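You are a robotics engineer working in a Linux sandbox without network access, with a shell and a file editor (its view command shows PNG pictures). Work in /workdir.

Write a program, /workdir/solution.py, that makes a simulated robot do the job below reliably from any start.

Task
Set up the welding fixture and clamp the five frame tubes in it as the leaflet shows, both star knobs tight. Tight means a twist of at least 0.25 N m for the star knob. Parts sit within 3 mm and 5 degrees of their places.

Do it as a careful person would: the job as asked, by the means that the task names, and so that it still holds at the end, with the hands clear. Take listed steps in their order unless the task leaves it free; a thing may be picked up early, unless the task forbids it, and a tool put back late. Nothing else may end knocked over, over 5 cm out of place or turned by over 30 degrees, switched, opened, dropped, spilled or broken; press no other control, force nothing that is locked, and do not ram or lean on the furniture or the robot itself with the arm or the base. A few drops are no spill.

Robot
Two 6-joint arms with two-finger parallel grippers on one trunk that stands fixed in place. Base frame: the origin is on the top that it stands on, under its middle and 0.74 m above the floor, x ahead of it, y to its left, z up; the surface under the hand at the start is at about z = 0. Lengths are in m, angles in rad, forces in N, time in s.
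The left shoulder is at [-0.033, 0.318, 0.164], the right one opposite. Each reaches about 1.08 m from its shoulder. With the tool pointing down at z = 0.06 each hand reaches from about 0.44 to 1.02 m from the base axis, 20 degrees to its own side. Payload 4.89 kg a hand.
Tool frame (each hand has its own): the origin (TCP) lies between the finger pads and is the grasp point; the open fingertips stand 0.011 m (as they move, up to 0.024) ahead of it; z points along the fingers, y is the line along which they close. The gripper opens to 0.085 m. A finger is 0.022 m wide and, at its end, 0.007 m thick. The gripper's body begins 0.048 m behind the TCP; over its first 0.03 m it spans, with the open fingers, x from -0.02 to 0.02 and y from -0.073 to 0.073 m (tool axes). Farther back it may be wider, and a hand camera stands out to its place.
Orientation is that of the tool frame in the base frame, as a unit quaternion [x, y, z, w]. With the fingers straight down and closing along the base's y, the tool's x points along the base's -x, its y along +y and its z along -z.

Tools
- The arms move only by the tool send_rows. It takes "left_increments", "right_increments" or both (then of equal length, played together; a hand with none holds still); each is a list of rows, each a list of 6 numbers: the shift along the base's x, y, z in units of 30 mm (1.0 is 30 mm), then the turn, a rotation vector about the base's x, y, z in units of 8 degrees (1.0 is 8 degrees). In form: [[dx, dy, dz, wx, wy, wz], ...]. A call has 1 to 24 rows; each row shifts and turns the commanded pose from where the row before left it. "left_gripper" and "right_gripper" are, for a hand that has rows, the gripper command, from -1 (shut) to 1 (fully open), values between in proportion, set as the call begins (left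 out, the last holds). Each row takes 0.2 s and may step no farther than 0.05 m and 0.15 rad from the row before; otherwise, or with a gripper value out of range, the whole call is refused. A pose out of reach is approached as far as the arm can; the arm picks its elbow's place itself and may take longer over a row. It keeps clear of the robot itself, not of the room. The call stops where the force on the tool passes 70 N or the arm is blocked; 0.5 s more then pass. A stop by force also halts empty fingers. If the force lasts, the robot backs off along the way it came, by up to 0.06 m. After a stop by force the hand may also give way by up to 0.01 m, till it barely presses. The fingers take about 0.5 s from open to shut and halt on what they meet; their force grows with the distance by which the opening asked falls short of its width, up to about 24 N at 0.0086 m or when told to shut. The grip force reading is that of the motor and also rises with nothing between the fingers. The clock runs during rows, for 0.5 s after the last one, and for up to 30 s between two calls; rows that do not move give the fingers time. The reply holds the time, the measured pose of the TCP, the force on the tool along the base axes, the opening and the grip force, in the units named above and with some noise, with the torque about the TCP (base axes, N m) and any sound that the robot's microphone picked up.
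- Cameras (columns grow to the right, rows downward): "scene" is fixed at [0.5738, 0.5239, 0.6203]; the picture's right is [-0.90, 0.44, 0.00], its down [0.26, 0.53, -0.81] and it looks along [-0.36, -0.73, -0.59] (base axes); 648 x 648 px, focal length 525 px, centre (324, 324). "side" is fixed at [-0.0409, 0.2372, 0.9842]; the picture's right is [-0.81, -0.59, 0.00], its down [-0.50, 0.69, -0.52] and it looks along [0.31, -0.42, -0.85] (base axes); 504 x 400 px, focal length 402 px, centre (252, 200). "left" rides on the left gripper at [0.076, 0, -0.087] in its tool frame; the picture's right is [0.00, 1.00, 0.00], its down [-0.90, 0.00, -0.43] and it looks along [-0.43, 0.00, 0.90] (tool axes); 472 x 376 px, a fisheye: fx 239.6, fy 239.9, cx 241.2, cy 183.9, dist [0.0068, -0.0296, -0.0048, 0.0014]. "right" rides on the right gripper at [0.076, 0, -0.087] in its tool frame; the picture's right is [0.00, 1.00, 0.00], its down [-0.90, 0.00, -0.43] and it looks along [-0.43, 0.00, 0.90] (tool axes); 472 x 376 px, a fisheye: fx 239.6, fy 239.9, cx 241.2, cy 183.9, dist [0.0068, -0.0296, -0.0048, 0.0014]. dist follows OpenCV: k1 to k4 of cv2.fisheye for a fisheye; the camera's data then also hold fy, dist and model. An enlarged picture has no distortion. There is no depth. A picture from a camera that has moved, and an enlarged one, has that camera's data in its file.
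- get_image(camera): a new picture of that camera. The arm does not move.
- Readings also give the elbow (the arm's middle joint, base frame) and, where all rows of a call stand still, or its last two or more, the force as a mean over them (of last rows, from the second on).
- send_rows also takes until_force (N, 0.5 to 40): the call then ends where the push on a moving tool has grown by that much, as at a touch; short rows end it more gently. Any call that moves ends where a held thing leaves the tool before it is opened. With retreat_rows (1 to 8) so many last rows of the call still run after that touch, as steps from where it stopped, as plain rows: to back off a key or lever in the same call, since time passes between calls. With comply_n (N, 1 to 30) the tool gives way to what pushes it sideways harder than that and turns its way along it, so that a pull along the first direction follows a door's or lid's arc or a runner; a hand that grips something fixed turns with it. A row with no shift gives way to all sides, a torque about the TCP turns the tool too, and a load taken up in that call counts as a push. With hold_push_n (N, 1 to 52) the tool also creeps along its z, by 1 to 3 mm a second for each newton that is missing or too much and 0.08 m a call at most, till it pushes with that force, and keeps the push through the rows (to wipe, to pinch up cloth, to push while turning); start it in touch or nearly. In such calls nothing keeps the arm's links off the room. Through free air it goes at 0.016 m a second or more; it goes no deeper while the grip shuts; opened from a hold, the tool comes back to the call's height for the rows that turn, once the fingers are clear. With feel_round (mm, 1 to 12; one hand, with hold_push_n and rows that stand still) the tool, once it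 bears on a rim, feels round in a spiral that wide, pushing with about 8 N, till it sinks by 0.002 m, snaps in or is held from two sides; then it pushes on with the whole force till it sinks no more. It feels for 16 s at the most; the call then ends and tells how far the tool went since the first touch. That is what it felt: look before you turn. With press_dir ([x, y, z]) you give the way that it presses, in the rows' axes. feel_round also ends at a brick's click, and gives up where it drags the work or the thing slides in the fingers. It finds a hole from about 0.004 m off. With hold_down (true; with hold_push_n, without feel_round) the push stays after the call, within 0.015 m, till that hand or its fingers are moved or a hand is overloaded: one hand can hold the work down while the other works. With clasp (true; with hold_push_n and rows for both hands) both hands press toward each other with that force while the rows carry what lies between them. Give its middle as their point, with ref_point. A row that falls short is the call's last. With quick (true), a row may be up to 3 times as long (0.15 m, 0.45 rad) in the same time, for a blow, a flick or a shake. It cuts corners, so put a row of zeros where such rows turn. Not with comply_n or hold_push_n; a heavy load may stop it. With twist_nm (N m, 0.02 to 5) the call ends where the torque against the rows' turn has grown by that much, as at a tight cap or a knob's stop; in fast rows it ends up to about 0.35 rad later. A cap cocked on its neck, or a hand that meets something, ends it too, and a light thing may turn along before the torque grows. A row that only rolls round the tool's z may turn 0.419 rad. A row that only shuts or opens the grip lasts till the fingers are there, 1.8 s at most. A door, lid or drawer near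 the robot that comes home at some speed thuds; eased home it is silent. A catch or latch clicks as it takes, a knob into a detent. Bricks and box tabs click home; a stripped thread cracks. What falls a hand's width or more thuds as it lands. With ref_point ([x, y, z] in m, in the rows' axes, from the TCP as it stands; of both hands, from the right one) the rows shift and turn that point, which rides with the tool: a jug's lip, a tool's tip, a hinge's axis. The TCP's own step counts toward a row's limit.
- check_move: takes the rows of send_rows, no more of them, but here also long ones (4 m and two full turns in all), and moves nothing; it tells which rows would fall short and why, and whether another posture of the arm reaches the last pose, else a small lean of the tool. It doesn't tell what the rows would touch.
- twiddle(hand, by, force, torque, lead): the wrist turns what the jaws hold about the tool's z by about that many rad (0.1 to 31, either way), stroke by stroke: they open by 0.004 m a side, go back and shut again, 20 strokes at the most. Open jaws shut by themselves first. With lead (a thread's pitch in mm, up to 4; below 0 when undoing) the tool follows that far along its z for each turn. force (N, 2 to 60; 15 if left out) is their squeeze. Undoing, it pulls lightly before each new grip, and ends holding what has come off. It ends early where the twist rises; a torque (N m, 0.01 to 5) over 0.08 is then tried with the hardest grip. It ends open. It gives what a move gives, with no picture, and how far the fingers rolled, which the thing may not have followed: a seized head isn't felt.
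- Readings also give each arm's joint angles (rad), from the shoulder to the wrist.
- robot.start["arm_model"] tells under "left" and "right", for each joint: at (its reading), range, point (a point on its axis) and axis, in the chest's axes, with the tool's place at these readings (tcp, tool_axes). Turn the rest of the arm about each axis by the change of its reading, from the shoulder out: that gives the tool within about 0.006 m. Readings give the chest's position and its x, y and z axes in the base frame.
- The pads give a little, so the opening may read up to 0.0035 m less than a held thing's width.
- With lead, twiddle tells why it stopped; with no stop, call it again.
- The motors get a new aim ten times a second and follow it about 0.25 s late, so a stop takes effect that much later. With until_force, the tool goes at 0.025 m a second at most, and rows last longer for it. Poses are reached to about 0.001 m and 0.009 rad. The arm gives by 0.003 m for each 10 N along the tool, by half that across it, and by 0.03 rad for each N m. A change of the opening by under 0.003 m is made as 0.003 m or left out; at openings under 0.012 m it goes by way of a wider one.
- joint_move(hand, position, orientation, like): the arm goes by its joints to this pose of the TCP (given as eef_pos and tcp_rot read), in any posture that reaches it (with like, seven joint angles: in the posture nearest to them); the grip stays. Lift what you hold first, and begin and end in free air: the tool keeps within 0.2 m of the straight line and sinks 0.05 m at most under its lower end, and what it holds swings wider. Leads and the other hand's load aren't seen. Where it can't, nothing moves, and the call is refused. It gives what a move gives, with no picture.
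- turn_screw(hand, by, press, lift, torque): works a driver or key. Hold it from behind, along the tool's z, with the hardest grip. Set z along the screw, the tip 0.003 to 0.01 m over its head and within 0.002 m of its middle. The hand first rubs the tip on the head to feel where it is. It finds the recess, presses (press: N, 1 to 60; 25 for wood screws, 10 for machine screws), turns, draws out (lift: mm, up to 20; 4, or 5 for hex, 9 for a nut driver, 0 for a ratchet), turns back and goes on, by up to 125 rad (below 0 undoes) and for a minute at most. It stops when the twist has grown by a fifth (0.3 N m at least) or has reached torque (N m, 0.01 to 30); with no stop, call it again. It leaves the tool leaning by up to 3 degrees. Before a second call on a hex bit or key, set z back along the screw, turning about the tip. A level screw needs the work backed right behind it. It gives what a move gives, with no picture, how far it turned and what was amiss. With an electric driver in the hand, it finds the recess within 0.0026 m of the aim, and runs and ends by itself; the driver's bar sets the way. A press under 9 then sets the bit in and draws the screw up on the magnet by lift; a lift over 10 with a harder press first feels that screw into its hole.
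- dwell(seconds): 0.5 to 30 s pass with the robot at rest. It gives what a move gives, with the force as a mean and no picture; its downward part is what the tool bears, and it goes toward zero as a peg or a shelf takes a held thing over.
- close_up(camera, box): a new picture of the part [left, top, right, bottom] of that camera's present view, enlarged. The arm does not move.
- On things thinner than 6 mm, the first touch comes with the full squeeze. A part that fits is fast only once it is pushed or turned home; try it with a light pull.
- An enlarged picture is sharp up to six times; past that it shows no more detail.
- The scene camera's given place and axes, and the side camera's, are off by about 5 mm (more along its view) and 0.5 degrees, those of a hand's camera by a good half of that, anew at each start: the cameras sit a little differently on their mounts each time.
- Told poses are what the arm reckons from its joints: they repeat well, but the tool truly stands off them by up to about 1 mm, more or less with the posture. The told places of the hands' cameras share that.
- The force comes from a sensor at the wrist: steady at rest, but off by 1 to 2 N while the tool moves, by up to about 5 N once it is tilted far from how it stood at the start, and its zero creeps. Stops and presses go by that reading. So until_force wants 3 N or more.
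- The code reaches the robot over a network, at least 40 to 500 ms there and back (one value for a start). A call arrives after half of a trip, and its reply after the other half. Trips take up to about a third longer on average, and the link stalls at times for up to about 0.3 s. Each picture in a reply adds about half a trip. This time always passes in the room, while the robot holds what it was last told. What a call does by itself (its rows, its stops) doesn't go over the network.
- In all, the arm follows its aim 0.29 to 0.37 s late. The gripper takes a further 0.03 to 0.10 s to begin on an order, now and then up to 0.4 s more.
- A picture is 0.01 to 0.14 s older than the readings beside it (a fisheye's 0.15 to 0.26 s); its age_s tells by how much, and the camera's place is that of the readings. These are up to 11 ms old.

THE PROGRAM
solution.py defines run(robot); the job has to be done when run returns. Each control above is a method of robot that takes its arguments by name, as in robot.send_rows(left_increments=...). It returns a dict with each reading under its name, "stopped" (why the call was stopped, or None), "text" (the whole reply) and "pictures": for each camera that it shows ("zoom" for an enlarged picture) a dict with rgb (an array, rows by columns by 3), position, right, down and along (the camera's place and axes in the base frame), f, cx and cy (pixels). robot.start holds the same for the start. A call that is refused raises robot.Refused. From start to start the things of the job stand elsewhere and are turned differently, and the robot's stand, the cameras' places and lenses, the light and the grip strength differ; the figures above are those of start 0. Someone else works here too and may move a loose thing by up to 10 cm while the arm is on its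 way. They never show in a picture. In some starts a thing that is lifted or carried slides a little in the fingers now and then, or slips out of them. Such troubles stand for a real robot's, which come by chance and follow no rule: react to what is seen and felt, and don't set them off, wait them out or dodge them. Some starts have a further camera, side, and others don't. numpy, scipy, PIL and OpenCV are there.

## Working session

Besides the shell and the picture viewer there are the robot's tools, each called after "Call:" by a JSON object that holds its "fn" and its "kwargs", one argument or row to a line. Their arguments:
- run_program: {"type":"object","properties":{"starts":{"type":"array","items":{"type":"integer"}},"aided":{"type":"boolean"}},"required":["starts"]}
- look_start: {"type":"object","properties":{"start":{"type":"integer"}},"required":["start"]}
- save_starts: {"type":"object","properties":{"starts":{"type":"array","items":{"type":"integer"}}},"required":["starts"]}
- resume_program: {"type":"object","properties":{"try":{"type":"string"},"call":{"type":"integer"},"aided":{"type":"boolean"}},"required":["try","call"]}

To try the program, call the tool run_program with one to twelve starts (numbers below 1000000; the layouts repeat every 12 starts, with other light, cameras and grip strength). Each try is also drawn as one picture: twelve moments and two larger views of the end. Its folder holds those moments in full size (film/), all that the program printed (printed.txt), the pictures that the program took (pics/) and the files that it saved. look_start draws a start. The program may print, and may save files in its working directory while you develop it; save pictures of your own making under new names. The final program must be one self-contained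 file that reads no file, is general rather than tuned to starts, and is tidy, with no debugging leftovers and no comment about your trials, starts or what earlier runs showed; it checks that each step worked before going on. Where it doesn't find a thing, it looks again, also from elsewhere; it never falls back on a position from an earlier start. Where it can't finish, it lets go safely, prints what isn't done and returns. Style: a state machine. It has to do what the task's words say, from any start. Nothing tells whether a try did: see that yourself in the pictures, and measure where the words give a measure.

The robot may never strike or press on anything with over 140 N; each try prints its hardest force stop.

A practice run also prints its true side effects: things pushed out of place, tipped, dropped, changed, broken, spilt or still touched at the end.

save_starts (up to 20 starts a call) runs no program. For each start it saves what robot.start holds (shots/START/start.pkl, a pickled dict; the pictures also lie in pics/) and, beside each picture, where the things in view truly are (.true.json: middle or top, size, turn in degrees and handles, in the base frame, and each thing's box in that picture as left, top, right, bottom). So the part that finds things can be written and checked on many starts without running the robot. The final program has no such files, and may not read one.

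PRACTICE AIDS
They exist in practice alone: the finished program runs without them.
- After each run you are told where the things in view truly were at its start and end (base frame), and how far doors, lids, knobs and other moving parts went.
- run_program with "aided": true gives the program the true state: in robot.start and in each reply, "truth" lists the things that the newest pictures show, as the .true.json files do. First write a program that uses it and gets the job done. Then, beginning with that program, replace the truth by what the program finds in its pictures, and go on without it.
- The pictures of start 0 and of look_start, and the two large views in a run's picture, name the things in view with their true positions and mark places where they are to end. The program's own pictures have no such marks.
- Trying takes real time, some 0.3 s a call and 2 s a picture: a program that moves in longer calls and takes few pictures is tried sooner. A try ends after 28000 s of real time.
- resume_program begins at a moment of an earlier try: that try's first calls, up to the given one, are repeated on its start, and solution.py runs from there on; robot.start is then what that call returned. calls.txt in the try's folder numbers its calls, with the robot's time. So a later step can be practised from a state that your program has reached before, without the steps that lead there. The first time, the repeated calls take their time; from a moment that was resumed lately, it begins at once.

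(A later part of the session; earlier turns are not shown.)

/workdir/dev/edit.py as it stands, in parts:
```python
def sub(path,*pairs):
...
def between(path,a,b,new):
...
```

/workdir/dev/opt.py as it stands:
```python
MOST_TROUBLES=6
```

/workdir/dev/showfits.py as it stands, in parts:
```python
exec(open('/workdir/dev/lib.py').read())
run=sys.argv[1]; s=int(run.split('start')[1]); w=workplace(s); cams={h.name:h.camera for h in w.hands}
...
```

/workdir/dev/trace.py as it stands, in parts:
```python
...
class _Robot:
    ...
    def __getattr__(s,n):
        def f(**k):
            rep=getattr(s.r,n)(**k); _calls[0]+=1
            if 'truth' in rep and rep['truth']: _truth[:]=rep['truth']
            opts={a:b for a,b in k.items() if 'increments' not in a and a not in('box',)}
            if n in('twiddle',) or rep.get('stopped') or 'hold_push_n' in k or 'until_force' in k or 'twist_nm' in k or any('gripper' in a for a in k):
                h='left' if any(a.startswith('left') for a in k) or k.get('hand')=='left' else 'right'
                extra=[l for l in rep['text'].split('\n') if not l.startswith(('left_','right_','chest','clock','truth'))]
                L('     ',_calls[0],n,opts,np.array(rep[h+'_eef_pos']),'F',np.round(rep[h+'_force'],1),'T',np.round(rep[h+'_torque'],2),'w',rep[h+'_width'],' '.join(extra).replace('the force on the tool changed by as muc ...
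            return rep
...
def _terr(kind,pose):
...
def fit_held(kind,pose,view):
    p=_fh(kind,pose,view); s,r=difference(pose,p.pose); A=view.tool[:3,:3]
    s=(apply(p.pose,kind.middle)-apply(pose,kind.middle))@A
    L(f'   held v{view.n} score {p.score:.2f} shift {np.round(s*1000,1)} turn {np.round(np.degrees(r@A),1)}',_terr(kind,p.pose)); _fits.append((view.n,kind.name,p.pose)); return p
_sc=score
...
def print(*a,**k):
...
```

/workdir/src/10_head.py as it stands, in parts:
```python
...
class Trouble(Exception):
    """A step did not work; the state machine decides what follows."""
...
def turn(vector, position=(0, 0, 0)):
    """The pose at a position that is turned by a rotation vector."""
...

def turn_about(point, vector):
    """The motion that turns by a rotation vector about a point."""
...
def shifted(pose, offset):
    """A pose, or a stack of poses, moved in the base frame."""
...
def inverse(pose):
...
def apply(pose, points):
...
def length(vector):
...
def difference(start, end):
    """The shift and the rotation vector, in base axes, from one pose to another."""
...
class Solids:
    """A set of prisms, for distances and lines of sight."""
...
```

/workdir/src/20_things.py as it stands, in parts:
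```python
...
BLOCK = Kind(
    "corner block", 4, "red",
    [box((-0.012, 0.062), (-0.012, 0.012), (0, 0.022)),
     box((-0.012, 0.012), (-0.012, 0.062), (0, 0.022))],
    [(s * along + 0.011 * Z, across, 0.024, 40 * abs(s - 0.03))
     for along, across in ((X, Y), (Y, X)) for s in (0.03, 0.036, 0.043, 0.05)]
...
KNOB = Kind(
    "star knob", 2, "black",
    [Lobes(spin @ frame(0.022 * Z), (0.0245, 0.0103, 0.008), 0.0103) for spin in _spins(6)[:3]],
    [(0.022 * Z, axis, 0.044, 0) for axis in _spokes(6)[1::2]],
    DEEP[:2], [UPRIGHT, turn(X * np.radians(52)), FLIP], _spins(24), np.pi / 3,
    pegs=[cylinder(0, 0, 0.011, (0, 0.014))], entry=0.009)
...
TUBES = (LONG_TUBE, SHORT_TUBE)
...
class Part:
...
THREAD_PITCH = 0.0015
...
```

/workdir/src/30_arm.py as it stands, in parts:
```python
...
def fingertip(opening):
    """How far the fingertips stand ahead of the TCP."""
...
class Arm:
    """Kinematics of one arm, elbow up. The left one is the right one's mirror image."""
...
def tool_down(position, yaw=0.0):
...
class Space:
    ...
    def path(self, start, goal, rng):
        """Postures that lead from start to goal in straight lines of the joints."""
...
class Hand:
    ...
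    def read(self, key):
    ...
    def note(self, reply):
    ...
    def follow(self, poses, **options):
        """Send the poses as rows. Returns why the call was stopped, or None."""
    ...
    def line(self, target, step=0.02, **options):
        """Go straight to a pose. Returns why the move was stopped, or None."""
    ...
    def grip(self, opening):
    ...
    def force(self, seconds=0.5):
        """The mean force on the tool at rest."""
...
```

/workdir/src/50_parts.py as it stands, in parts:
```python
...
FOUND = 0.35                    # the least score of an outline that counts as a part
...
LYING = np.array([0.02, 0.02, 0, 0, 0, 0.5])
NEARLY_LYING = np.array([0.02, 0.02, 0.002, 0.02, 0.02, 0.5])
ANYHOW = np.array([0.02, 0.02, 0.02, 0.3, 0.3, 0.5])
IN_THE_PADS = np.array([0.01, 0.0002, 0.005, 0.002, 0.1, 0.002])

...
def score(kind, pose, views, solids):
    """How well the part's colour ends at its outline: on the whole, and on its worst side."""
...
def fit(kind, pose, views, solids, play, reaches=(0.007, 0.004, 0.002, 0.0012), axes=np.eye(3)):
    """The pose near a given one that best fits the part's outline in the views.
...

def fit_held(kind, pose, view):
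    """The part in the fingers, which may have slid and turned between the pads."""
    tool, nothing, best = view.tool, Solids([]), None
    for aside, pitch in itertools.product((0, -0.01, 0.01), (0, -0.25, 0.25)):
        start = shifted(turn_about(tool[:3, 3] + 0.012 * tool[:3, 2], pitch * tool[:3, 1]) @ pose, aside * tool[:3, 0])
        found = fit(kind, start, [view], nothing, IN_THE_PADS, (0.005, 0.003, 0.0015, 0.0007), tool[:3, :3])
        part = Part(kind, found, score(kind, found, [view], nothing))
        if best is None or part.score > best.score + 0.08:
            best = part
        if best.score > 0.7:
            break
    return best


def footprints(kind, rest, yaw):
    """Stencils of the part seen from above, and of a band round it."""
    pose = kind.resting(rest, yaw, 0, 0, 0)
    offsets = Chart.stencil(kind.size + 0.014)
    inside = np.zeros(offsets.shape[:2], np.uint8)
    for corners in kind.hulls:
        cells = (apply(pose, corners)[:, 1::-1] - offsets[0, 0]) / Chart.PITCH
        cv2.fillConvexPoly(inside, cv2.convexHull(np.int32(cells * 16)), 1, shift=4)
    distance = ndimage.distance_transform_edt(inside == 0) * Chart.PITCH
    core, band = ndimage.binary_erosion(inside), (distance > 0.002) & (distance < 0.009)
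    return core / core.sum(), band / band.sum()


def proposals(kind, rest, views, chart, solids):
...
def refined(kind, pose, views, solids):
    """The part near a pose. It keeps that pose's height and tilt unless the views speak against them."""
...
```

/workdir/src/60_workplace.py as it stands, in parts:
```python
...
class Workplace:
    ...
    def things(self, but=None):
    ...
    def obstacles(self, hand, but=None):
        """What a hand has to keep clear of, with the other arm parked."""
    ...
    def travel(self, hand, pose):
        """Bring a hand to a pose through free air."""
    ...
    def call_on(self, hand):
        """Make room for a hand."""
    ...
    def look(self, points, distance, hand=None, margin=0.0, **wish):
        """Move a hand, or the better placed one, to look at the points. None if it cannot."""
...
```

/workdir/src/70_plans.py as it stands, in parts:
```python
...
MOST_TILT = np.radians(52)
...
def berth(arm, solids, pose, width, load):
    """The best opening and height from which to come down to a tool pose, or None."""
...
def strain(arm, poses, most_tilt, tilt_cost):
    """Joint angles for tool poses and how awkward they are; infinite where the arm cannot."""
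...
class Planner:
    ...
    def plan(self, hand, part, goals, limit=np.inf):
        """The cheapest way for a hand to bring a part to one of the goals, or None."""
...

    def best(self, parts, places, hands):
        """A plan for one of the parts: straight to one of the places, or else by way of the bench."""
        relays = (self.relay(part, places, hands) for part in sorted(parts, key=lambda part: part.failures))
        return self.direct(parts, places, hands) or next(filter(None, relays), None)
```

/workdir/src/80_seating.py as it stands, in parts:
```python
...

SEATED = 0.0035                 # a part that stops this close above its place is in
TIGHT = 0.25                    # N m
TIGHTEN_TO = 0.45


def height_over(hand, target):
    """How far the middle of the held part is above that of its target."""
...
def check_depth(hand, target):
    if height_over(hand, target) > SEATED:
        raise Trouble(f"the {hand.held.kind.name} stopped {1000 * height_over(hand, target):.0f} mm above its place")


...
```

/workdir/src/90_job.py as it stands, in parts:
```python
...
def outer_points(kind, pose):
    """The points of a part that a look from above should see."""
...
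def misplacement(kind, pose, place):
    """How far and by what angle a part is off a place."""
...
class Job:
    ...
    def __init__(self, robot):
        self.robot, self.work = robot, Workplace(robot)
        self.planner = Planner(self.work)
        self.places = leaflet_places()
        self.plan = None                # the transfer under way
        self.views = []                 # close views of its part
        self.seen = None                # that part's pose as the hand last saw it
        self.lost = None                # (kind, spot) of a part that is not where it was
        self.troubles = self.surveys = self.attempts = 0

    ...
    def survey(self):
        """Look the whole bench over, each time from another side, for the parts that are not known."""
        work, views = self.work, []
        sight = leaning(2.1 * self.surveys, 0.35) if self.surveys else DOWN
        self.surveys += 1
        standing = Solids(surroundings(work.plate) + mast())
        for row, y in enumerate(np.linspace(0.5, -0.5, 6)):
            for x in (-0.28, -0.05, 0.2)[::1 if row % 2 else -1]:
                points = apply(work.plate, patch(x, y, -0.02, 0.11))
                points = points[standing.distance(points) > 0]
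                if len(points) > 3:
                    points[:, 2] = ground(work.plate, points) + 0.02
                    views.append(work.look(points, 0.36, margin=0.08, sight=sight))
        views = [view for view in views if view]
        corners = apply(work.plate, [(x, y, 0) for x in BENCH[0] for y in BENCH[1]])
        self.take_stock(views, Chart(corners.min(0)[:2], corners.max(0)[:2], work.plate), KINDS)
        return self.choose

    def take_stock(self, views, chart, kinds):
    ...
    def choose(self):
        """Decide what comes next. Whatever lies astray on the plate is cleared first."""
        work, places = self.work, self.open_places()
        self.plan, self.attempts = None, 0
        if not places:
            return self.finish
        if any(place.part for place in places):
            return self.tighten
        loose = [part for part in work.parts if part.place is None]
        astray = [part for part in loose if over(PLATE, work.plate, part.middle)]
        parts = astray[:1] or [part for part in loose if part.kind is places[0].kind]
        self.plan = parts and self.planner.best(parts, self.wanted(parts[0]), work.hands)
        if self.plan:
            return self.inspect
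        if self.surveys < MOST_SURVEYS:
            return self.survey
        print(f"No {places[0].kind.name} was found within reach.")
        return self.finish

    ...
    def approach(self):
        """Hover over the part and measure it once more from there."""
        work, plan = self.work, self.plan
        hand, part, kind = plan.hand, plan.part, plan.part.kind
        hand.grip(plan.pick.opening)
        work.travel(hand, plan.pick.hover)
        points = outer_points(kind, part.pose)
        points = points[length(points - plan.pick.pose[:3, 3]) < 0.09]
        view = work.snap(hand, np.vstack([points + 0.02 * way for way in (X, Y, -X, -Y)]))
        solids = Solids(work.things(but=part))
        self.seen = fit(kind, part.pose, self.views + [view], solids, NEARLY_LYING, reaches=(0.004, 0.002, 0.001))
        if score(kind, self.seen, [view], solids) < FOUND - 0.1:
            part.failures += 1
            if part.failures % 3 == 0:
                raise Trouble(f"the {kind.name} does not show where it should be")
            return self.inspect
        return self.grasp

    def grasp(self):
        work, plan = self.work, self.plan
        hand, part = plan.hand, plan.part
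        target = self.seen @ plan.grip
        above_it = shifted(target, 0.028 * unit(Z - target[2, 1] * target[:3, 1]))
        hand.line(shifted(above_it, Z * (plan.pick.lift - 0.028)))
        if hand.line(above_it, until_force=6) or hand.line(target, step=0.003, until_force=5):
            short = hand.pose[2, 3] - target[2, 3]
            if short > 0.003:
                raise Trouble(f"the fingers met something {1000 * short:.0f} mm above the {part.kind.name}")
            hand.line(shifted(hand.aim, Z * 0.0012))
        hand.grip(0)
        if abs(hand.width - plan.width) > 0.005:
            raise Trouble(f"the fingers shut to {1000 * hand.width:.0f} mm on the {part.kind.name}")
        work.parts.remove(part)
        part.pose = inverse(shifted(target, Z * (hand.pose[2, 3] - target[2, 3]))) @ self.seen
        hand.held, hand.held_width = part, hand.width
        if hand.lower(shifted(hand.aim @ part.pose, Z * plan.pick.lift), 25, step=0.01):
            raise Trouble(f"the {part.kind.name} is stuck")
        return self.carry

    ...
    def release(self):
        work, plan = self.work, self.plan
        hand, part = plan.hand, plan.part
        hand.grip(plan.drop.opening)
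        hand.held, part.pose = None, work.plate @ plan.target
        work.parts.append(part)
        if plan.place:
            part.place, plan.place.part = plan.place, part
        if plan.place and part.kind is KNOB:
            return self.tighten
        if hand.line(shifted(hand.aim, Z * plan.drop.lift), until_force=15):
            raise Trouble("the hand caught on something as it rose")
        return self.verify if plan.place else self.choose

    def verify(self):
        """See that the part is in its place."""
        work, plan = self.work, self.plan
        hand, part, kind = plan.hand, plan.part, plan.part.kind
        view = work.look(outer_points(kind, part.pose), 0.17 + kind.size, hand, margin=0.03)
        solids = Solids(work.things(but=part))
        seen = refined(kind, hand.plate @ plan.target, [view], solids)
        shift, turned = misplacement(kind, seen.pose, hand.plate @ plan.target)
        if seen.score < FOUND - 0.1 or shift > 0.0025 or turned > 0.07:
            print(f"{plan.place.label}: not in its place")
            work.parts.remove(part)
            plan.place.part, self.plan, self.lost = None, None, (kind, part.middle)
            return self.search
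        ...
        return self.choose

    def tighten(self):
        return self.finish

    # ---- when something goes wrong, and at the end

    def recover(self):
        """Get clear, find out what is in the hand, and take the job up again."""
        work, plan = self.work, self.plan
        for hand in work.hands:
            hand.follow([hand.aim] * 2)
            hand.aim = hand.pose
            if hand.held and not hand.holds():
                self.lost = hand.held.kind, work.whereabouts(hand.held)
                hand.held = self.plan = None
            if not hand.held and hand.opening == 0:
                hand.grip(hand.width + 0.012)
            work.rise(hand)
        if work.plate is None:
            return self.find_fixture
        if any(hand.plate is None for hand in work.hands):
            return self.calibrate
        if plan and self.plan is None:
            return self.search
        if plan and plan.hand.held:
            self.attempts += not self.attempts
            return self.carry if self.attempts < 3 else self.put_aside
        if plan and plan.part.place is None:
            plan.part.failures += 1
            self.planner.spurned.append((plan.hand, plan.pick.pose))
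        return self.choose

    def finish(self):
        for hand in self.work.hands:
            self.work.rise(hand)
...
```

```bash
cd /workdir; cat dev/edit.py; cat > /tmp/e1.py <<'E'
import sys; sys.path.insert(0,'/workdir/dev')
from edit import *
between('50_parts.py','def fit_held(','def footprints(','''def fit_held(kind, pose, view):
    """The part in the fingers, which may have slid and turned between the pads."""
    tool, nothing = view.tool, Solids([])
    pinch = apply(tool, 0.012 * Z)

    def fitted(start, play):
        found = fit(kind, start, [view], nothing, play, (0.005, 0.003, 0.0015, 0.0007), tool[:3, :3])
        return Part(kind, found, score(kind, found, [view], nothing))

    if kind not in TUBES:
        snug = fitted(pose, AS_GRIPPED)
        if snug.score > FOUND and length(snug.middle - apply(pose, kind.middle)) < 0.0015:
            return snug
    best = None
    for aside, pitch in itertools.product((0, -0.01, 0.01), (0, -0.25, 0.25)):
        part = fitted(shifted(turn_about(pinch, pitch * tool[:3, 1]) @ pose, aside * tool[:3, 0]), IN_THE_PADS)
        if best is None or part.score > best.score + 0.08:
            best = part
        if best.score > 0.7:
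            break
    if kind in TUBES:                   # a tube's rounded edges tell too little of its depth
        sunk = (apply(best.pose @ inverse(pose), pinch) - pinch) @ tool[:3, 2]
        best.pose = shifted(best.pose, -sunk * tool[:3, 2])
    return best


''')
sub('50_parts.py','IN_THE_PADS = np.array(','AS_GRIPPED = np.array([0.002, 0.0002, 0, 0.002, 0.005, 0.002])\nIN_THE_PADS = np.array(')
sub('80_seating.py','''SEATED = 0.0035                 # a part that stops this close above its place is in
TIGHT = 0.25                    # N m
TIGHTEN_TO = 0.45
''','''SEATED = 0.0035                 # a part that stops this close above its place is in
TUBE_SEATED = 0.008
TIGHT = 0.25                    # N m
TIGHTEN_TO = 0.4
''','''    if height_over(hand, target) > SEATED:
        raise Trouble(f"the {hand.held.kind.name} stopped''','''    if height_over(hand, target) > (TUBE_SEATED if hand.held.kind in TUBES else SEATED):
        raise Trouble(f"the {hand.held.kind.name} stopped''')
open('/workdir/src/80_seating.py','a').write('''def screw_down(hand):
    """Twiddle the knob between the open fingers down its stud until the twist rises."""
    working = hand.aim
    for _ in range(6):
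        reply = hand.note(hand.robot.twiddle(hand=hand.name, by=12, force=20, torque=TIGHTEN_TO, lead=1000 * THREAD_PITCH))
        hand.aim = hand.pose
        hand.line(working)
        if twist_reached(hand) > TIGHT + 0.05:
            return
    raise Trouble("the knob does not get tight")


def twist_reached(hand):
    """Turn the knob on slowly in a firm grip. Returns the twist that it has borne."""
    working = hand.aim
    hand.grip(0)
    if abs(hand.width - 0.046) > 0.005:
        raise Trouble("there is no knob between the fingers")
    hand.force()
    slack = hand.read("torque")[2]
    hand.follow([working @ turn(Z * 0.02 * k) for k in range(1, 21)], twist_nm=TIGHTEN_TO - 0.05)
    twist = hand.read("torque")[2] - slack
    hand.grip(0.06)
    hand.line(working)
    return twist


''')
sub('70_plans.py','''    def best(self, parts, places, hands):''','''    def wrench(self, place):
        """A hand, and the berth in which its fingers stand round a knob on its stud."""
        options = []
        for hand, yaw in itertools.product(self.work.hands, np.arange(8) * np.pi / 4):
            pose = hand.plate @ tool_down(place.pose[:3, 3] + Z * (0.011 + fingertip(0.044)), yaw)
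            found = berth(hand.arm, self.work.obstacles(hand), pose, 0.06, np.zeros((0, 4)))
            if found:
                q, cost = strain(hand.arm, pose[None], MOST_TILT, 0)
                options.append((found.cost + cost[0] + abs(q[0, 5]) + 0.3 * np.abs(q[0] - hand.joints) @ Arm.LEVERS, hand, found))
        if not options:
            raise Trouble("no hand can get at the knob")
        return min(options, key=lambda option: option[0])[1:]

    def best(self, parts, places, hands):''')
sub('90_job.py','''        if any(place.part for place in places):
            return self.tighten
''','''        for self.place in [place for place in places if place.part]:
            return self.tighten if self.place.kind is KNOB else self.verify
''','''        self.plan = None                # the transfer under way
''','''        self.plan = None                # the transfer under way
        self.place = None               # the place that has just been filled
''','''self.views + [view], solids, NEARLY_LYING, reaches''','''self.views + [view], solids, NEARLY_LYING if kind is BLOCK else LYING, reaches''',
'''        part.pose = inverse(shifted(target, Z * (hand.pose[2, 3] - target[2, 3]))) @ self.seen
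''','''        shift, vector = difference(np.eye(4), inverse(target) @ hand.pose)      # the pads centre the part
        part.pose = inverse(plan.grip @ turn(vector * Y, shift * (X + Z)))
''','''        if plan.place and part.kind is KNOB:
            return self.tighten
''','','''        return self.verify if plan.place else self.choose
''','''        return self.choose
''')
between('90_job.py','    def verify(self):','    # ---- when something','''    def tighten(self):
        """Turn a knob that has been started on its stud until it is tight."""
        work = self.work
        hand, spot = self.planner.wrench(self.place)
        work.call_on(hand)
        hand.grip(spot.opening)
        work.travel(hand, spot.hover)
        if hand.line(spot.pose, step=0.005, until_force=6):
            raise Trouble("the fingers met something above the knob")
        screw_down(hand)
        if hand.line(spot.hover, until_force=15):
            raise Trouble("the hand caught on something as it rose")
        return self.verify

    def verify(self):
        """See that the part is in its place."""
        work, place = self.work, self.place
        part, kind = place.part, place.kind
        hand = min(work.hands, key=lambda hand: length(hand.pose[:3, 3] - part.middle))
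        view = work.look(outer_points(kind, part.pose), 0.17 + kind.size, hand, margin=0.03)
        solids = Solids(work.things(but=part))
        target = hand.plate @ inverse(work.plate) @ part.pose
        seen = refined(kind, target, [view], solids)
        shift, turned = misplacement(kind, seen.pose, target)
        if seen.score < FOUND - 0.1 or shift > 0.0025 or turned > 0.07:
            print(f"{place.label}: not in its place")
            work.parts.remove(part)
            place.part, self.lost = None, (kind, part.middle)
            return self.search
        place.done = True
        return self.choose

''')
sub('../dev/trace.py',"""shift {np.round(s*1000,1)} turn {np.round(np.degrees(r@A),1)}',_terr(kind,p.pose))""","""shift {np.round(s*1000,1)} turn {np.round(np.degrees(r@A),1)}',_terr(kind,pose),'->',_terr(kind,p.pose))""",
"""extra=[l for l in rep['text'].split('\\n') if not l.startswith(('left_','right_','chest','clock','truth'))]""","""extra=[l for l in rep['text'].split('\\n') if not l.startswith(('left_','right_','chest','clock','truth')) and 'joints allow' not in l]""",
"""opts={a:b for a,b in k.items() if""","""opts={a:(round(float(b),2) if 'gripper' in a else b) for a,b in k.items() if""")
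E
python /tmp/e1.py && echo "MOST_TROUBLES=12" > dev/opt.py && ./build.sh dev/trace.py dev/opt.py; tail -5 src/80_seating.py | cat -A | tail -4
```

```text
def sub(path,*pairs):
    path='/workdir/src/'+path; s=open(path).read()
    for a,b in zip(pairs[::2],pairs[1::2]):
        assert s.count(a)==1,(s.count(a),a[:70]); s=s.replace(a,b)
    open(path,'w').write(s)
def between(path,a,b,new):
    path='/workdir/src/'+path; s=open(path).read(); assert s.count(a)==1,(s.count(a),a)
    i=s.index(a); j=s.index(b,i+1) if b else len(s); open(path,'w').write(s[:i]+new+s[j:])
2149 solution.py
    hand.line(working)$
    return twist$
$
$
```

```bash
cd /workdir
timeout 550 python dev/t_plan.py 5 2>&1 | tail -25 | cut -c1-160
```

```text
5 14s tubeL c3.2 t0/0 o22/22 n2 | tubeR c8.2 t30/30 o22/22 n2 | washR c7.7 t30/30 o22/22 n2
```

Call:
{"fn": "run_program", "kwargs": {
  "starts": [13,15,17],
  "aided": true
}}

```text
start 13: the program did not end by itself; ended at 1282 s after 654 calls; force stops 0; side effects: none; picture: runs/014_start13/film.png
truly, at the start (base frame, m): corner block middle [0.162, -0.253, 0.019], turned -8.0 degrees; corner block middle [0.377, -0.16, 0.022], turned -90.0 degrees; corner block middle [0.659, -0.134, 0.019], turned 98.0 degrees; corner block middle [0.482, -0.16, 0.022], turned -90.0 degrees; stop pin middle [0.547, -0.028, 0.026], turned 36.0 degrees; stop pin middle [0.515, 0.026, 0.012], turned -29.0 degrees; stop pin middle [0.447, 0.093, 0.012], turned -157.0 degrees; stop pin middle [0.119, -0.086, 0.026], turned 171.0 degrees; long tube middle [0.227, -0.273, 0.013], turned -89.0 degrees; long tube middle [0.235, -0.643, 0.013], turned -85.0 degrees; short tube middle [0.145, -0.827, 0.013], turned -83.0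 degrees; short tube middle [0.167, -0.547, 0.013], turned 97.0 degrees; short tube middle [0.349, -0.875, 0.013], turned -26.0 degrees; clamp bar middle [0.455, -0.772, 0.005], turned -90.0 degrees; thick washer middle [0.227, -0.852, 0.004], turned -156.0 degrees; clamp bar middle [0.563, -0.741, 0.005], turned -59.0 degrees
truly, at the end (base frame, m): corner block middle [0.33, -0.29, 0.044], turned 90.0 degrees; corner block middle [0.48, -0.59, 0.044], turned -90.0 degrees; corner block middle [0.33, -0.59, 0.044], turned -180.0 degrees; corner block middle [0.48, -0.29, 0.044], turned 0.0 degrees; stop pin middle [0.405, -0.415, 0.052], turned 0.0 degrees; stop pin middle [0.405, -0.565, 0.052], turned -170.0 degrees; stop pin middle [0.405, -0.315, 0.052], turned 169.0 degrees; stop pin middle [0.405, -0.465, 0.052], turned 105.0 degrees; long tube middle [0.329, -0.439, 0.053], turned 90.0 degrees; long tube middle [0.481, -0.44, 0.053], turned -90.0 degrees; short tube middle [0.404, -0.289, 0.053], turned 0.0 degrees; short tube middle [0.404, -0.44, 0.053], turned -180.0 degrees; short tube middle [0.404, -0.591, 0.053], turned 0.0 degrees; clamp bar middle [0.474, -0.533, 0.079], turned -45.0 degrees; thick washer middle [0.227, -0.852, 0.004], turned -156.0 degrees; clamp bar middle [0.406, -0.514, 0.07], turned 0.0 degrees
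carry: the right arm did not get where it was sent (stopped in row 10 (right hand): the held thing left the tool; the commanded pose is now the measured one)

start 15: the program ran to its end; ended at 1917 s after 972 calls; force stops 0; side effects: fx knob0 is still touched; picture: runs/014_start15/film.png
truly, at the start (base frame, m): corner block middle [0.377, 0.345, 0.022], turned -90.0 degrees; corner block middle [0.377, 0.24, 0.022], turned -90.0 degrees; corner block middle [0.558, 0.35, 0.02], turned 103.0 degrees; corner block middle [0.482, 0.24, 0.022], turned -90.0 degrees; stop pin middle [0.159, 0.115, 0.026], turned -102.0 degrees; stop pin middle [0.101, 0.195, 0.026], turned -49.0 degrees; stop pin middle [0.14, 0.252, 0.026], turned 74.0 degrees; stop pin middle [0.371, 0.421, 0.026], turned -128.0 degrees; long tube middle [0.226, 0.13, 0.013], turned -93.0 degrees; long tube middle [0.231, -0.214, 0.013], turned -96.0 degrees; short tube middle [0.211, -0.46, 0.013], turned -116.0 degrees; short tube middle [0.404, -0.349, 0.013], turned -98.0 degrees; short tube middle [0.406, -0.551, 0.013], turned 8.0 degrees; clamp bar middle [0.466, -0.398, 0.005], turned -90.0 degrees; thick washer middle [0.106, -0.148, 0.004], turned -152.0 degrees; clamp bar middle [0.583, -0.398, 0.005], turned -74.0 degrees
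truly, at the end (base frame, m): corner block middle [0.48, -0.19, 0.044], turned -90.0 degrees; corner block middle [0.48, 0.11, 0.044], turned 0.0 degrees; corner block middle [0.33, -0.19, 0.044], turned -180.0 degrees; corner block middle [0.33, 0.11, 0.044], turned 90.0 degrees; stop pin middle [0.405, -0.015, 0.052], turned -123.0 degrees; stop pin middle [0.405, -0.065, 0.052], turned -94.0 degrees; stop pin middle [0.405, 0.085, 0.052], turned 70.0 degrees; stop pin middle [0.405, -0.165, 0.052], turned -10.0 degrees; long tube middle [0.329, -0.04, 0.053], turned 90.0 degrees; long tube middle [0.481, -0.041, 0.053], turned -90.0 degrees; short tube middle [0.404, -0.041, 0.053], turned 0.0 degrees; short tube middle [0.406, 0.111, 0.053], turned 0.0 degrees; short tube middle [0.404, -0.191, 0.053], turned 0.0 degrees; clamp bar middle [0.405, -0.115, 0.07], turned -180.0 degrees; thick washer middle [0.406, -0.115, 0.079], turned -110.0 degrees; clamp bar middle [0.405, 0.035, 0.07], turned 0.0 degrees
seat: the long tube stopped 10 mm above its place
seat: the long tube met something 14 mm too early
seat: the long tube stopped 10 mm above its place
grasp: the fingers shut to 0 mm on the short tube
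grasp: the stop pin is not in the fingers
seat: the tube's end did not find its stop
seat: the knob's thread did not catch
seat: the knob's thread did not catch
seat: the knob's thread did not catch
seat: the knob's thread did not catch
seat: the knob's thread did not catch
seat: the star knob met something 3 mm too early
Not done: step 9, star knob 1 of 2; step 9, star knob 2 of 2
real 2751s troubles 12

start 17: the program ran to its end; ended at 1436 s after 680 calls; force stops 0; side effects: fx rung1 is still touched; picture: runs/014_start17/film.png
truly, at the start (base frame, m): corner block middle [0.617, 0.251, 0.019], turned -126.0 degrees; corner block middle [0.377, 0.14, 0.022], turned -90.0 degrees; corner block middle [0.482, 0.245, 0.022], turned -90.0 degrees; corner block middle [0.623, 0.144, 0.019], turned 168.0 degrees; stop pin middle [0.464, 0.072, 0.026], turned -40.0 degrees; stop pin middle [0.172, 0.036, 0.026], turned 84.0 degrees; stop pin middle [0.112, -0.119, 0.026], turned -140.0 degrees; stop pin middle [0.402, 0.27, 0.03], turned 101.0 degrees; long tube middle [0.227, 0.059, 0.013], turned -90.0 degrees; long tube middle [0.24, -0.309, 0.013], turned -91.0 degrees; short tube middle [0.308, -0.476, 0.013], turned -98.0 degrees; short tube middle [0.106, -0.291, 0.013], turned 110.0 degrees; short tube middle [0.212, -0.663, 0.013], turned -4.0 degrees; clamp bar middle [0.441, -0.421, 0.005], turned -13.0 degrees; thick washer middle [0.174, -0.498, 0.004], turned -35.0 degrees; clamp bar middle [0.622, -0.535, 0.005], turned 153.0 degrees
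truly, at the end (base frame, m): corner block middle [0.33, -0.29, 0.044], turned -180.0 degrees; corner block middle [0.33, 0.01, 0.044], turned 90.0 degrees; corner block middle [0.48, 0.01, 0.044], turned 0.0 degrees; corner block middle [0.48, -0.29, 0.044], turned -90.0 degrees; stop pin middle [0.405, -0.265, 0.052], turned -28.0 degrees; stop pin middle [0.405, -0.115, 0.052], turned 76.0 degrees; stop pin middle [0.405, -0.015, 0.052], turned -144.0 degrees; stop pin middle [0.405, -0.165, 0.052], turned 79.0 degrees; long tube middle [0.481, -0.141, 0.053], turned -90.0 degrees; long tube middle [0.332, -0.14, 0.053], turned -90.0 degrees; short tube middle [0.406, 0.011, 0.053], turned 0.0 degrees; short tube middle [-0.206, -0.787, 0.343], turned -144.0 degrees; short tube middle [0.406, -0.29, 0.053], turned 0.0 degrees; clamp bar middle [0.441, -0.421, 0.005], turned -13.0 degrees; thick washer middle [0.174, -0.498, 0.004], turned -35.0 degrees; clamp bar middle [0.622, -0.535, 0.005], turned 153.0 degrees
verify: the right arm did not get where it was sent (it fell short)
carry: the left arm did not get where it was sent (stopped in row 6 (left hand): the held thing left the tool; the commanded pose is now the measured one)
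grasp: the fingers shut to 0 mm on the corner block
approach: the corner block does not show where it should be
approach: the corner block does not show where it should be
approach: the corner block does not show where it should be
approach: the corner block does not show where it should be
grasp: the fingers shut to 0 mm on the corner block
put_aside: there is no spot to put the short tube down
put_aside: there is no spot to put the short tube down
put_aside: there is no spot to put the short tube down
put_aside: there is no spot to put the short tube down
Not done: step 6, short tube 1 of 1; step 7, clamp bar 1 of 2; step 7, clamp bar 2 of 2; step 8, thick washer 1 of 2; step 8, thick washer 2 of 2; step 9, star knob 1 of 2; step 9, star knob 2 of 2
real 2160s troubles 12
```

```bash
cd /workdir; cat runs/014_start13/printed.txt | tail; tail -22 runs/014_start13/trace.txt | cut -c1-220; tail -3 runs/014_start13/calls.txt; ls -l --time-style=+%T runs/014_start1{3,5,7}/{trace.txt,solution.py,printed.txt}
```

```text
carry: the right arm did not get where it was sent (stopped in row 10 (right hand): the held thing left the tool; the commanded pose is now the measured one)
   inspect v92 clamp bar score 0.90 at [ 0.4548 -0.7715  0.005 ] truth_err [-0.2  0.5  0. ] tilt 0
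   plan right clamp bar [ 0.455 -0.771  0.005] -> step 7, clamp bar 2 of 2 cost 0.6 tilt 0/0
approach call 519 clock 1046.4
      520 send_rows {'right_gripper': 0.18} [ 0.3979 -0.8342  0.1959] F [-0.2  0.  -0.3] T [ 0.01 -0.08  0.  ] w 0.0496 
   approach v93 clamp bar score 0.79 at [ 0.4551 -0.7717  0.005 ] truth_err [0.1 0.3 0. ] tilt 0
grasp call 523 clock 1051.6
      525 send_rows {'until_force': 6} [ 0.4548 -0.7714  0.0537] F [-0.8  0.9  0.1] T [-0.13 -0.14  0.03] w 0.0496 
      526 send_rows {'until_force': 5} [ 0.4544 -0.7714  0.026 ] F [-0.3  1.8  0.2] T [-0.26 -0.07  0.03] w 0.0496 
      527 send_rows {'right_gripper': -1.0} [ 0.4549 -0.772   0.0261] F [-0.7  1.   0.4] T [-0.26 -0.11  0.01] w 0.028 
      528 send_rows {'until_force': 25} [ 0.4548 -0.7712  0.091 ] F [-0.4  1.2 -1.6] T [-0.16 -0.07  0.01] w 0.028 
carry call 528 clock 1063.1
      529 send_rows {} [ 0.465  -0.4831  0.1549] F [-0.9  1.1  0. ] T [-0.14 -0.16  0.02] w 0.0 stopped in row 10 (right hand): the held thing left the tool; the commanded pose is now the measured one
   >> carry: the right arm did not get where it was sent (stopped in row 10 (right hand): the held thing left the tool; the commanded pose is now the measured one)
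   TROUBLE
recover call 529 clock 1065.7
      531 send_rows {'right_gripper': -0.72} [ 0.4651 -0.4831  0.1548] F [-0.6  0.7  0.1] T [-0.1  -0.11  0.02] w 0.012 
search call 532 clock 1069.7
   known [('sher', 0.81), ('sher', 0.57), ('knob', 0.63), ('knob', 0.53)]
survey call 541 clock 1082.5
   known [('sher', 0.81), ('sher', 0.57), ('knob', 0.63), ('knob', 0.53)]
choose call 596 clock 1175.7
survey call 596 clock 1175.7
652 1280.5 s send_rows
653 1281.5 s send_rows
654 1281.6 s close_up
-rw-r--r-- 1 agent agent    158 16:08:20 runs/014_start13/printed.txt
-rw-r--r-- 1 agent agent 100466 15:48:25 runs/014_start13/solution.py
-rw-r--r-- 1 agent agent  39637 16:10:13 runs/014_start13/trace.txt
-rw-r--r-- 1 agent agent    608 16:34:15 runs/014_start15/printed.txt
-rw-r--r-- 1 agent agent 100466 15:48:23 runs/014_start15/solution.py
-rw-r--r-- 1 agent agent  70932 16:34:15 runs/014_start15/trace.txt
-rw-r--r-- 1 agent agent   1008 16:24:26 runs/014_start17/printed.txt
-rw-r--r-- 1 agent agent 100466 15:48:25 runs/014_start17/solution.py
-rw-r--r-- 1 agent agent  49630 16:24:26 runs/014_start17/trace.txt
```

View /workdir/runs/014_start13/film.png

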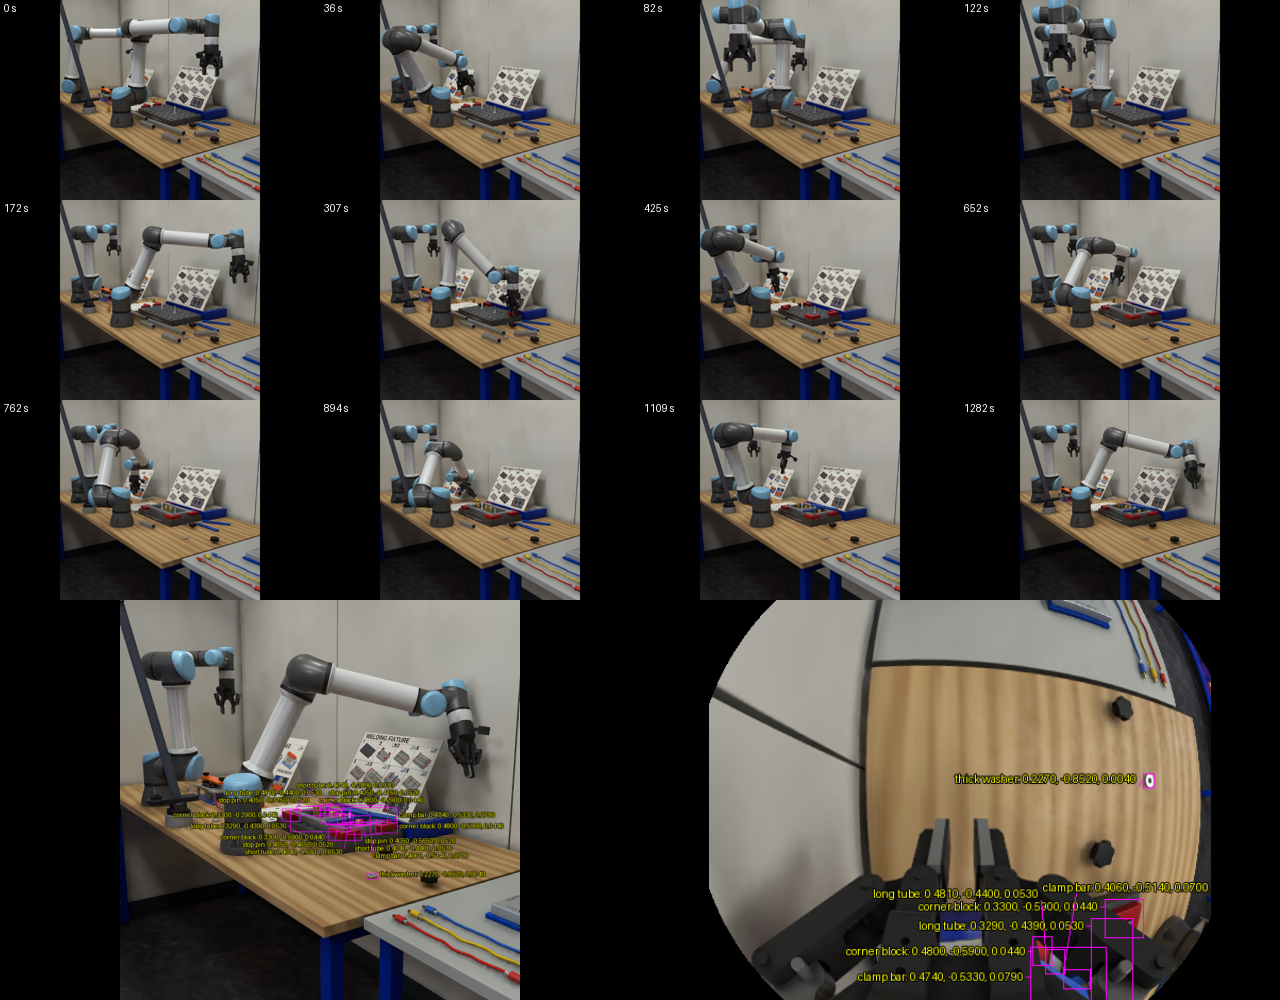

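```bash
cd /workdir; free -m; cat /sys/fs/cgroup/memory.max /sys/fs/cgroup/memory.events /sys/fs/cgroup/memory.peak 2>&1; dmesg 2>/dev/null | tail -5; ulimit -a | grep -i "mem\|cpu"; df -h /workdir | tail -1; du -sh runs; ls runs/014_start13/views | wc -l; ls runs/014_start15/views | wc -l; nproc
```

```text
               total        used        free      shared  buff/cache   available
Mem:            3984         345        3405          13         454        3638
Swap:              0           0           0
cat: /sys/fs/cgroup/memory.max: No such file or directory
cat: /sys/fs/cgroup/memory.events: No such file or directory
cat: /sys/fs/cgroup/memory.peak: No such file or directory
max locked memory           (kbytes, -l) 8192
max memory size             (kbytes, -m) unlimited
cpu time                   (seconds, -t) unlimited
virtual memory              (kbytes, -v) unlimited
/dev/vda        252G  2.3G   79G   3% /
866M	runs
133
168
2
```

```bash
cd /workdir; cat > dev/brief.py <<'E'
import sys,re
# brief.py RUN [from_call to_call] : compact trace
t=open(f'/workdir/runs/{sys.argv[1]}/trace.txt').read().split('\n')
a,b=(int(sys.argv[2]),int(sys.argv[3])) if len(sys.argv)>3 else (0,10**9); call=0
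for l in t:
    m=re.match(r'\w+ call (\d+)',l) or re.match(r'\s+(\d+) \w+ \{',l)
    if m: call=int(m.group(1))
    if not a<=call<=b or 'TROUBLE' in l: continue
    if re.match(r'\w+ call',l):
        if l.split()[0] in('choose','seat','search','survey','tighten','recover','put_aside'): print(' '.join(l.split()[:3:2]))
        continue
    l=re.sub(r'\s+',' ',l).replace('send_rows ','').replace("'until_force': ",'uf').replace("_gripper': ",'').replace('stopped in row ','row').replace(' (right hand)','').replace(' (left hand)','').replace('truth_err','te').replace('0.0','.0').replace('[ ','[').replace(' ]',']').replace("'",'')
    l=re.sub(r' T \[[^\]]*\]','',l) if 'twi' not in l and '-T' not in sys.argv else l
    print(l[:int(sys.argv[4]) if len(sys.argv)>4 and sys.argv[4].isdigit() else 150])
E
grep -h "held v" runs/014_start1*/trace.txt | sed 's/truth_err//g; s/  */ /g' | cut -c1-150 | awk '{print}' | head -70
```

```text
 held v31 score 0.92 shift [-0.6 -0.6 -0. ] turn [-0. 0.2 -0. ] [ 0.9 0.1 -3. ] tilt 1 -> [ 1.4 -0.5 -3. ] tilt 1
 held v35 score 0.88 shift [-0.9 0.6 0. ] turn [-0. 0.4 0. ] [ 0.1 -0.1 -1.4] tilt 1 -> [ 1. 0.4 -1.4] tilt 1
 held v39 score 0.82 shift [ 0.1 -0.4 -0. ] turn [-0. -0. -0.1] [-1.3 0.6 -2.8] tilt 0 -> [-1.2 0.9 -2.8] tilt 0
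 held v43 score 0.91 shift [-0.9 -0.4 0. ] turn [-0. -0.2 0. ] [-0.1 1.5 -2.5] tilt 1 -> [ 0.2 2.4 -2.5] tilt 1
 held v47 score 0.47 shift [-0.2 0.3 -0. ] turn [0. 0.1 0. ] [-0.6 1.4 -0.2] tilt 0 -> [-0.3 1.2 -0.2] tilt 0
 held v51 score 0.35 shift [ 0.8 0.1 -0. ] turn [0. 2.9 0. ] [0.2 0.3 0.4] tilt 1 -> [0.3 1.1 0.6] tilt 1
 held v55 score 0.44 shift [2. 0.2 0. ] turn [ 0. -0.7 -0. ] [-0.5 -0.1 0.3] tilt 0 -> [-2.5 0.1 0.3] tilt 0
 held v59 score 0.48 shift [-0.4 0.2 -0. ] turn [0. 1.7 0. ] [-1.3 0.6 0.5] tilt 1 -> [-1. 0.8 0.5] tilt 1
 held v63 score 1.00 shift [ 0.9 0.1 -0. ] turn [-0. -0.1 0. ] [-0.1 0.2 -0.1] tilt 0 -> [-0.9 -0.2 -0.1] tilt 0
 held v67 score 1.00 shift [-0.1 0.2 0. ] turn [ 0. -0.1 0. ] [-0.6 0.4 -0.3] tilt 0 -> [-0.6 0.6 -0.3] tilt 0
 held v71 score 0.95 shift [ 0.5 -0.5 -0. ] turn [ 0. 0. -0.] [0.1 0.3 0.6] tilt 90 -> [0.8 0.3 0.6] tilt 90
 held v74 score 0.95 shift [1.5 0.1 0. ] turn [0. 0.1 0. ] [ 0.4 -0. 1. ] tilt 2 -> [0.5 1. 2.1] tilt 2
 held v78 score 0.91 shift [ 0.7 -0.4 0. ] turn [ 0. 0. -0.] [0.1 0.3 0.1] tilt 90 -> [0.9 0.1 0.1] tilt 90
 held v81 score 0.89 shift [-0.5 -0.2 0. ] turn [-0. -0. -0.] [-0.8 0.7 -0. ] tilt 1 -> [-0.6 1. -0.4] tilt 1
 held v85 score 0.59 shift [ 4.2 -0.5 0.4] turn [-0. 0.7 0. ] [-0.2 -0.5 0.1] tilt 0 -> [ 3.7 -0. -1.3] tilt 0
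 held v86 score 0.60 shift [ 1.2 -0.1 0.1] turn [0. 0.3 0. ] [ 3.1 0.1 -1. ] tilt 1 -> [ 4.2 0.1 -1.5] tilt 1
 held v90 score 0.51 shift [-0.4 0.5 0. ] turn [0. 0.2 0.1] [-0.4 0.1 0.5] tilt 0 -> [0. 0.6 0.5] tilt 0
 held v32 score 0.81 shift [ 0.1 -0.4 0. ] turn [ 0. 0.3 -0.1] [ 0.5 0.3 -1.2] tilt 0 -> [ 0.3 -0.1 -1.2] tilt 0
 held v36 score 0.81 shift [-2.8 -0.2 0.7] turn [-0. 0.4 -0. ] [ 0.3 -0.3 -1. ] tilt 1 -> [-2.5 -0.1 -1.7] tilt 1
 held v37 score 0.81 shift [-0.1 -0. -0. ] turn [ 0. -0.1 -0. ] [-2.1 -0.4 -1.9] tilt 1 -> [-2.2 -0.3 -1.9] tilt 1
 held v41 score 0.92 shift [-0.9 -0. -0. ] turn [-0. 0.2 0. ] [-0.8 0.4 -2. ] tilt 1 -> [ 0.1 0.4 -2. ] tilt 1
 held v45 score 0.94 shift [-0.8 -0.6 -0. ] turn [ 0. 0.1 -0.1] [-0.5 0.4 -3. ] tilt 1 -> [ 0.1 1.1 -3. ] tilt 1
 held v49 score 0.45 shift [-0.2 -0.3 -0. ] turn [-0. 0.3 -0. ] [0. 0.1 0.3] tilt 0 -> [0.4 0.3 0.3] tilt 0
 held v53 score 0.44 shift [-1.1 0.1 0. ] turn [ 0. -2.6 -0. ] [-0.2 -0.2 11.3] tilt 0 -> [-0.3 0.9 11.3] tilt 0
 held v54 score 0.48 shift [-0.7 0.3 0. ] turn [0. 0.5 0. ] [-0.7 0.2 12.2] tilt 2 -> [-1. 0.9 12.2] tilt 2
 held v55 score 0.49 shift [-1.6 0.1 -0. ] turn [ 0. -1.5 0. ] [-0.9 0.5 12.1] tilt 5 -> [-1. 2.2 12.1] tilt 5
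 held v56 score 0.47 shift [-2. -0. -0.1] turn [-0. -1.3 0.1] [-0.3 2.8 11.9] tilt 2 -> [-0.3 4.8 11.8] tilt 2
 held v57 score 0.67 shift [-3.7 -0.1 -0.2] turn [-0. -2.4 0. ] [ 3.2 4.2 13. ] tilt 1 -> [ 5.9 6.8 12.9] tilt 1
 held v58 score 0.60 shift [-3.6 0. 0.2] turn [0. 1.2 0. ] [ 6.2 6.7 12.8] tilt 2 -> [ 8.6 9.2 12.2] tilt 2
 held v59 score 0.62 shift [-4.1 -0.1 -0.3] turn [-0. -1.4 -0. ] [ 7.9 9. 14.3] tilt 0 -> [10.8 11.8 14.2] tilt 0
 held v60 score 0.59 shift [-3.4 -0.1 0.3] turn [ 0. 1.1 -0.1] [11.3 12. 14. ] tilt 1 -> [13.7 14.4 13.2] tilt 1
 held v61 score 0.54 shift [-3.2 0. -0. ] turn [ 0. -0.1 0. ] [14. 14.6 13.3] tilt 0 -> [16.2 16.9 13. ] tilt 0
 held v62 score 0.80 shift [-8. -0. -1.7] turn [-0. -4.1 0. ] [-15.8 -16.3 12.8] tilt 1 -> 
 held v63 score 0.74 shift [-6.5 0. -1. ] turn [-0. -1.8 0. ] -> 
 held v64 score 0.62 shift [-4.8 0. -1.2] turn [-0. -1.9 0. ] -> 
 held v65 score 0.52 shift [-4.4 -0. -1.4] turn [ 0. -1.9 -0. ] -> 
 held v66 score 0.60 shift [-3.2 -0. -0.5] turn [-0. -0.6 0. ] -> 
 held v67 score 0.54 shift [-2.8 -0. -0.4] turn [-0. -0.5 0. ] -> 
 held v71 score 0.41 shift [-0.4 0.1 -0. ] turn [ 0. -1.7 -0. ] [-0.4 -0.4 4.5] tilt 0 -> [-0.5 0.1 4.5] tilt 0
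 held v75 score 0.22 shift [ 2.8 -0.2 0. ] turn [-0. -1.1 -0. ] [-0.9 0.7 -0.4] tilt 0 -> [-3.8 0.5 -0.4] tilt 0
 held v82 score 0.38 shift [ 0.9 0.2 -0. ] turn [0. 3.2 0. ] [-0.7 0. 1.3] tilt 0 -> [-1.6 0.2 1.3] tilt 0
 held v86 score 1.00 shift [ 0.2 0. -0. ] turn [ 0. -0.1 -0. ] [-0.3 -0.3 -0.4] tilt 1 -> [-0.4 -0.3 -0.4] tilt 1
 held v90 score 1.00 shift [ 0.9 0.1 -0. ] turn [ 0. -0.1 0. ] [-0.4 -0.3 -0.2] tilt 0 -> [-1.1 -0.8 -0.2] tilt 0
 held v94 score 1.00 shift [0.2 0.2 0. ] turn [ 0. -0.1 0. ] [-0.8 -0.6 -0.4] tilt 0 -> [-1. -0.8 -0.4] tilt 0
 held v103 score 0.91 shift [1.1 0.2 0.7] turn [-0. -2.7 0. ] [ 0.1 -0.1 0.1] tilt 0 -> [ 0.3 1. -0.6] tilt 0
 held v104 score 0.92 shift [-1.3 -0.3 0. ] turn [-0. 0. 0.] [-0.3 -1.2 -0.9] tilt 3 -> [ 0. 0. -1.] tilt 3
 held v108 score 0.66 shift [-0.6 -0. -0.1] turn [ 0. 0.8 -0. ] [-0.6 -0.8 0.6] tilt 0 -> [-0.6 -0.2 0.2] tilt 0
 held v111 score 0.32 shift [0.8 0. 3.1] turn [ 0. -5.5 -0. ] [-1. -0.2 -0.4] tilt 0 -> [-0.2 -0.2 -3.5] tilt 0
 held v112 score 0.41 shift [ 1.5 -0.1 -5.3] turn [-0. 8.9 -0. ] [ 0.8 0.3 -3.1] tilt 5 -> [1.8 0.4 2.3] tilt 5
 held v113 score 0.32 shift [-1.7 0. 4.6] turn [ 0. -7.7 -0. ] [2. 0.6 1.5] tilt 3 -> [-0. 0.6 -3.1] tilt 3
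 held v114 score 0.44 shift [ 3.2 -0. -4.2] turn [-0. 7.2 0. ] [ 0.1 -0.4 -2.5] tilt 4 -> [ 3. -0.4 2. ] tilt 4
 held v115 score 0.32 shift [-3.8 -0. 3.1] turn [-0. -4.8 -0. ] [3.1 0.1 1.2] tilt 3 -> [-0.8 0.1 -1.6] tilt 3
 held v116 score 0.34 shift [1.1 0. 2.3] turn [ 0. -4.1 -0. ] [-0.4 0.3 -1.5] tilt 2 -> [ 0.8 0.2 -3.7] tilt 2
 held v117 score 0.44 shift [ 2. 0. -4.5] turn [ 0. 7.5 -0. ] [ 1.1 0.1 -3.6] tilt 6 -> [2.7 0.1 1.1] tilt 6
 held v118 score 0.29 shift [-2.5 0. 4. ] turn [ 0. -6.5 -0. ] [ 2.5 -0. 0.9] tilt 2 -> [-0. -0.1 -3. ] tilt 2
 held v119 score 0.41 shift [6.6 0. 1.6] turn [ 0. -2.7 -0. ] [-0.1 -0.1 -2.8] tilt 5 -> [ 6.5 -0.2 -3.8] tilt 5
 held v120 score 0.46 shift [-1.3 -0. 1.4] turn [-0. -2. -0.] [ 7.2 -0.4 -4.3] tilt 8 -> [ 6.1 -0.3 -5.9] tilt 8
 held v121 score 0.46 shift [0.6 0.1 0.6] turn [ 0. -1. 0.] [ 6. 0.3 -5.6] tilt 8 -> [ 6.6 0.2 -6.2] tilt 8
 held v125 score 0.49 shift [-0.7 0.1 0. ] turn [-0. 0. 0.] [-0.9 0.6 0.3] tilt 0 -> [-1.6 0.5 0.3] tilt 0
 held v129 score 0.50 shift [ 0.4 -0.2 -0. ] turn [-0. 0.2 -0.1] [-0.2 0.1 -0.6] tilt 0 -> [-0.5 -0.1 -0.6] tilt 0
 held v133 score 0.45 shift [-0. 0.1 -0. ] turn [-0. 0.1 -0. ] [-0. 0.8 -0.2] tilt 0 -> [ 0. 0.9 -0.2] tilt 0
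 held v137 score 0.42 shift [ 0.5 0.2 -0. ] turn [-0. -0. -0.] -> 
 held v141 score 0.35 shift [ 5.1 -0. -5.2] turn [ 0. -8.2 -0. ] -> 
 held v142 score 0.51 shift [ 0.2 -0. -0. ] turn [ 0. 0. -0.] -> 
 held v145 score 0.52 shift [ 2. -0. 2.3] turn [ -0. -13.3 -0. ] -> 
 held v146 score 0.44 shift [ 2.4 -0. 1.4] turn [ 0. 6.5 -0. ] -> 
 held v147 score 0.45 shift [ 0.3 0. -0. ] turn [-0. 0. -0.] -> 
 held v150 score 0.55 shift [ 4.4 -0. -1.5] turn [ 0. -4.9 0. ] -> 
 held v151 score 0.45 shift [ 0.7 -0.1 -0. ] turn [ 0. -0. -0.] -> 
 held v152 score 0.32 shift [-0.2 -0.1 -1.2] turn [ 0. -3. -0.] -> 
```

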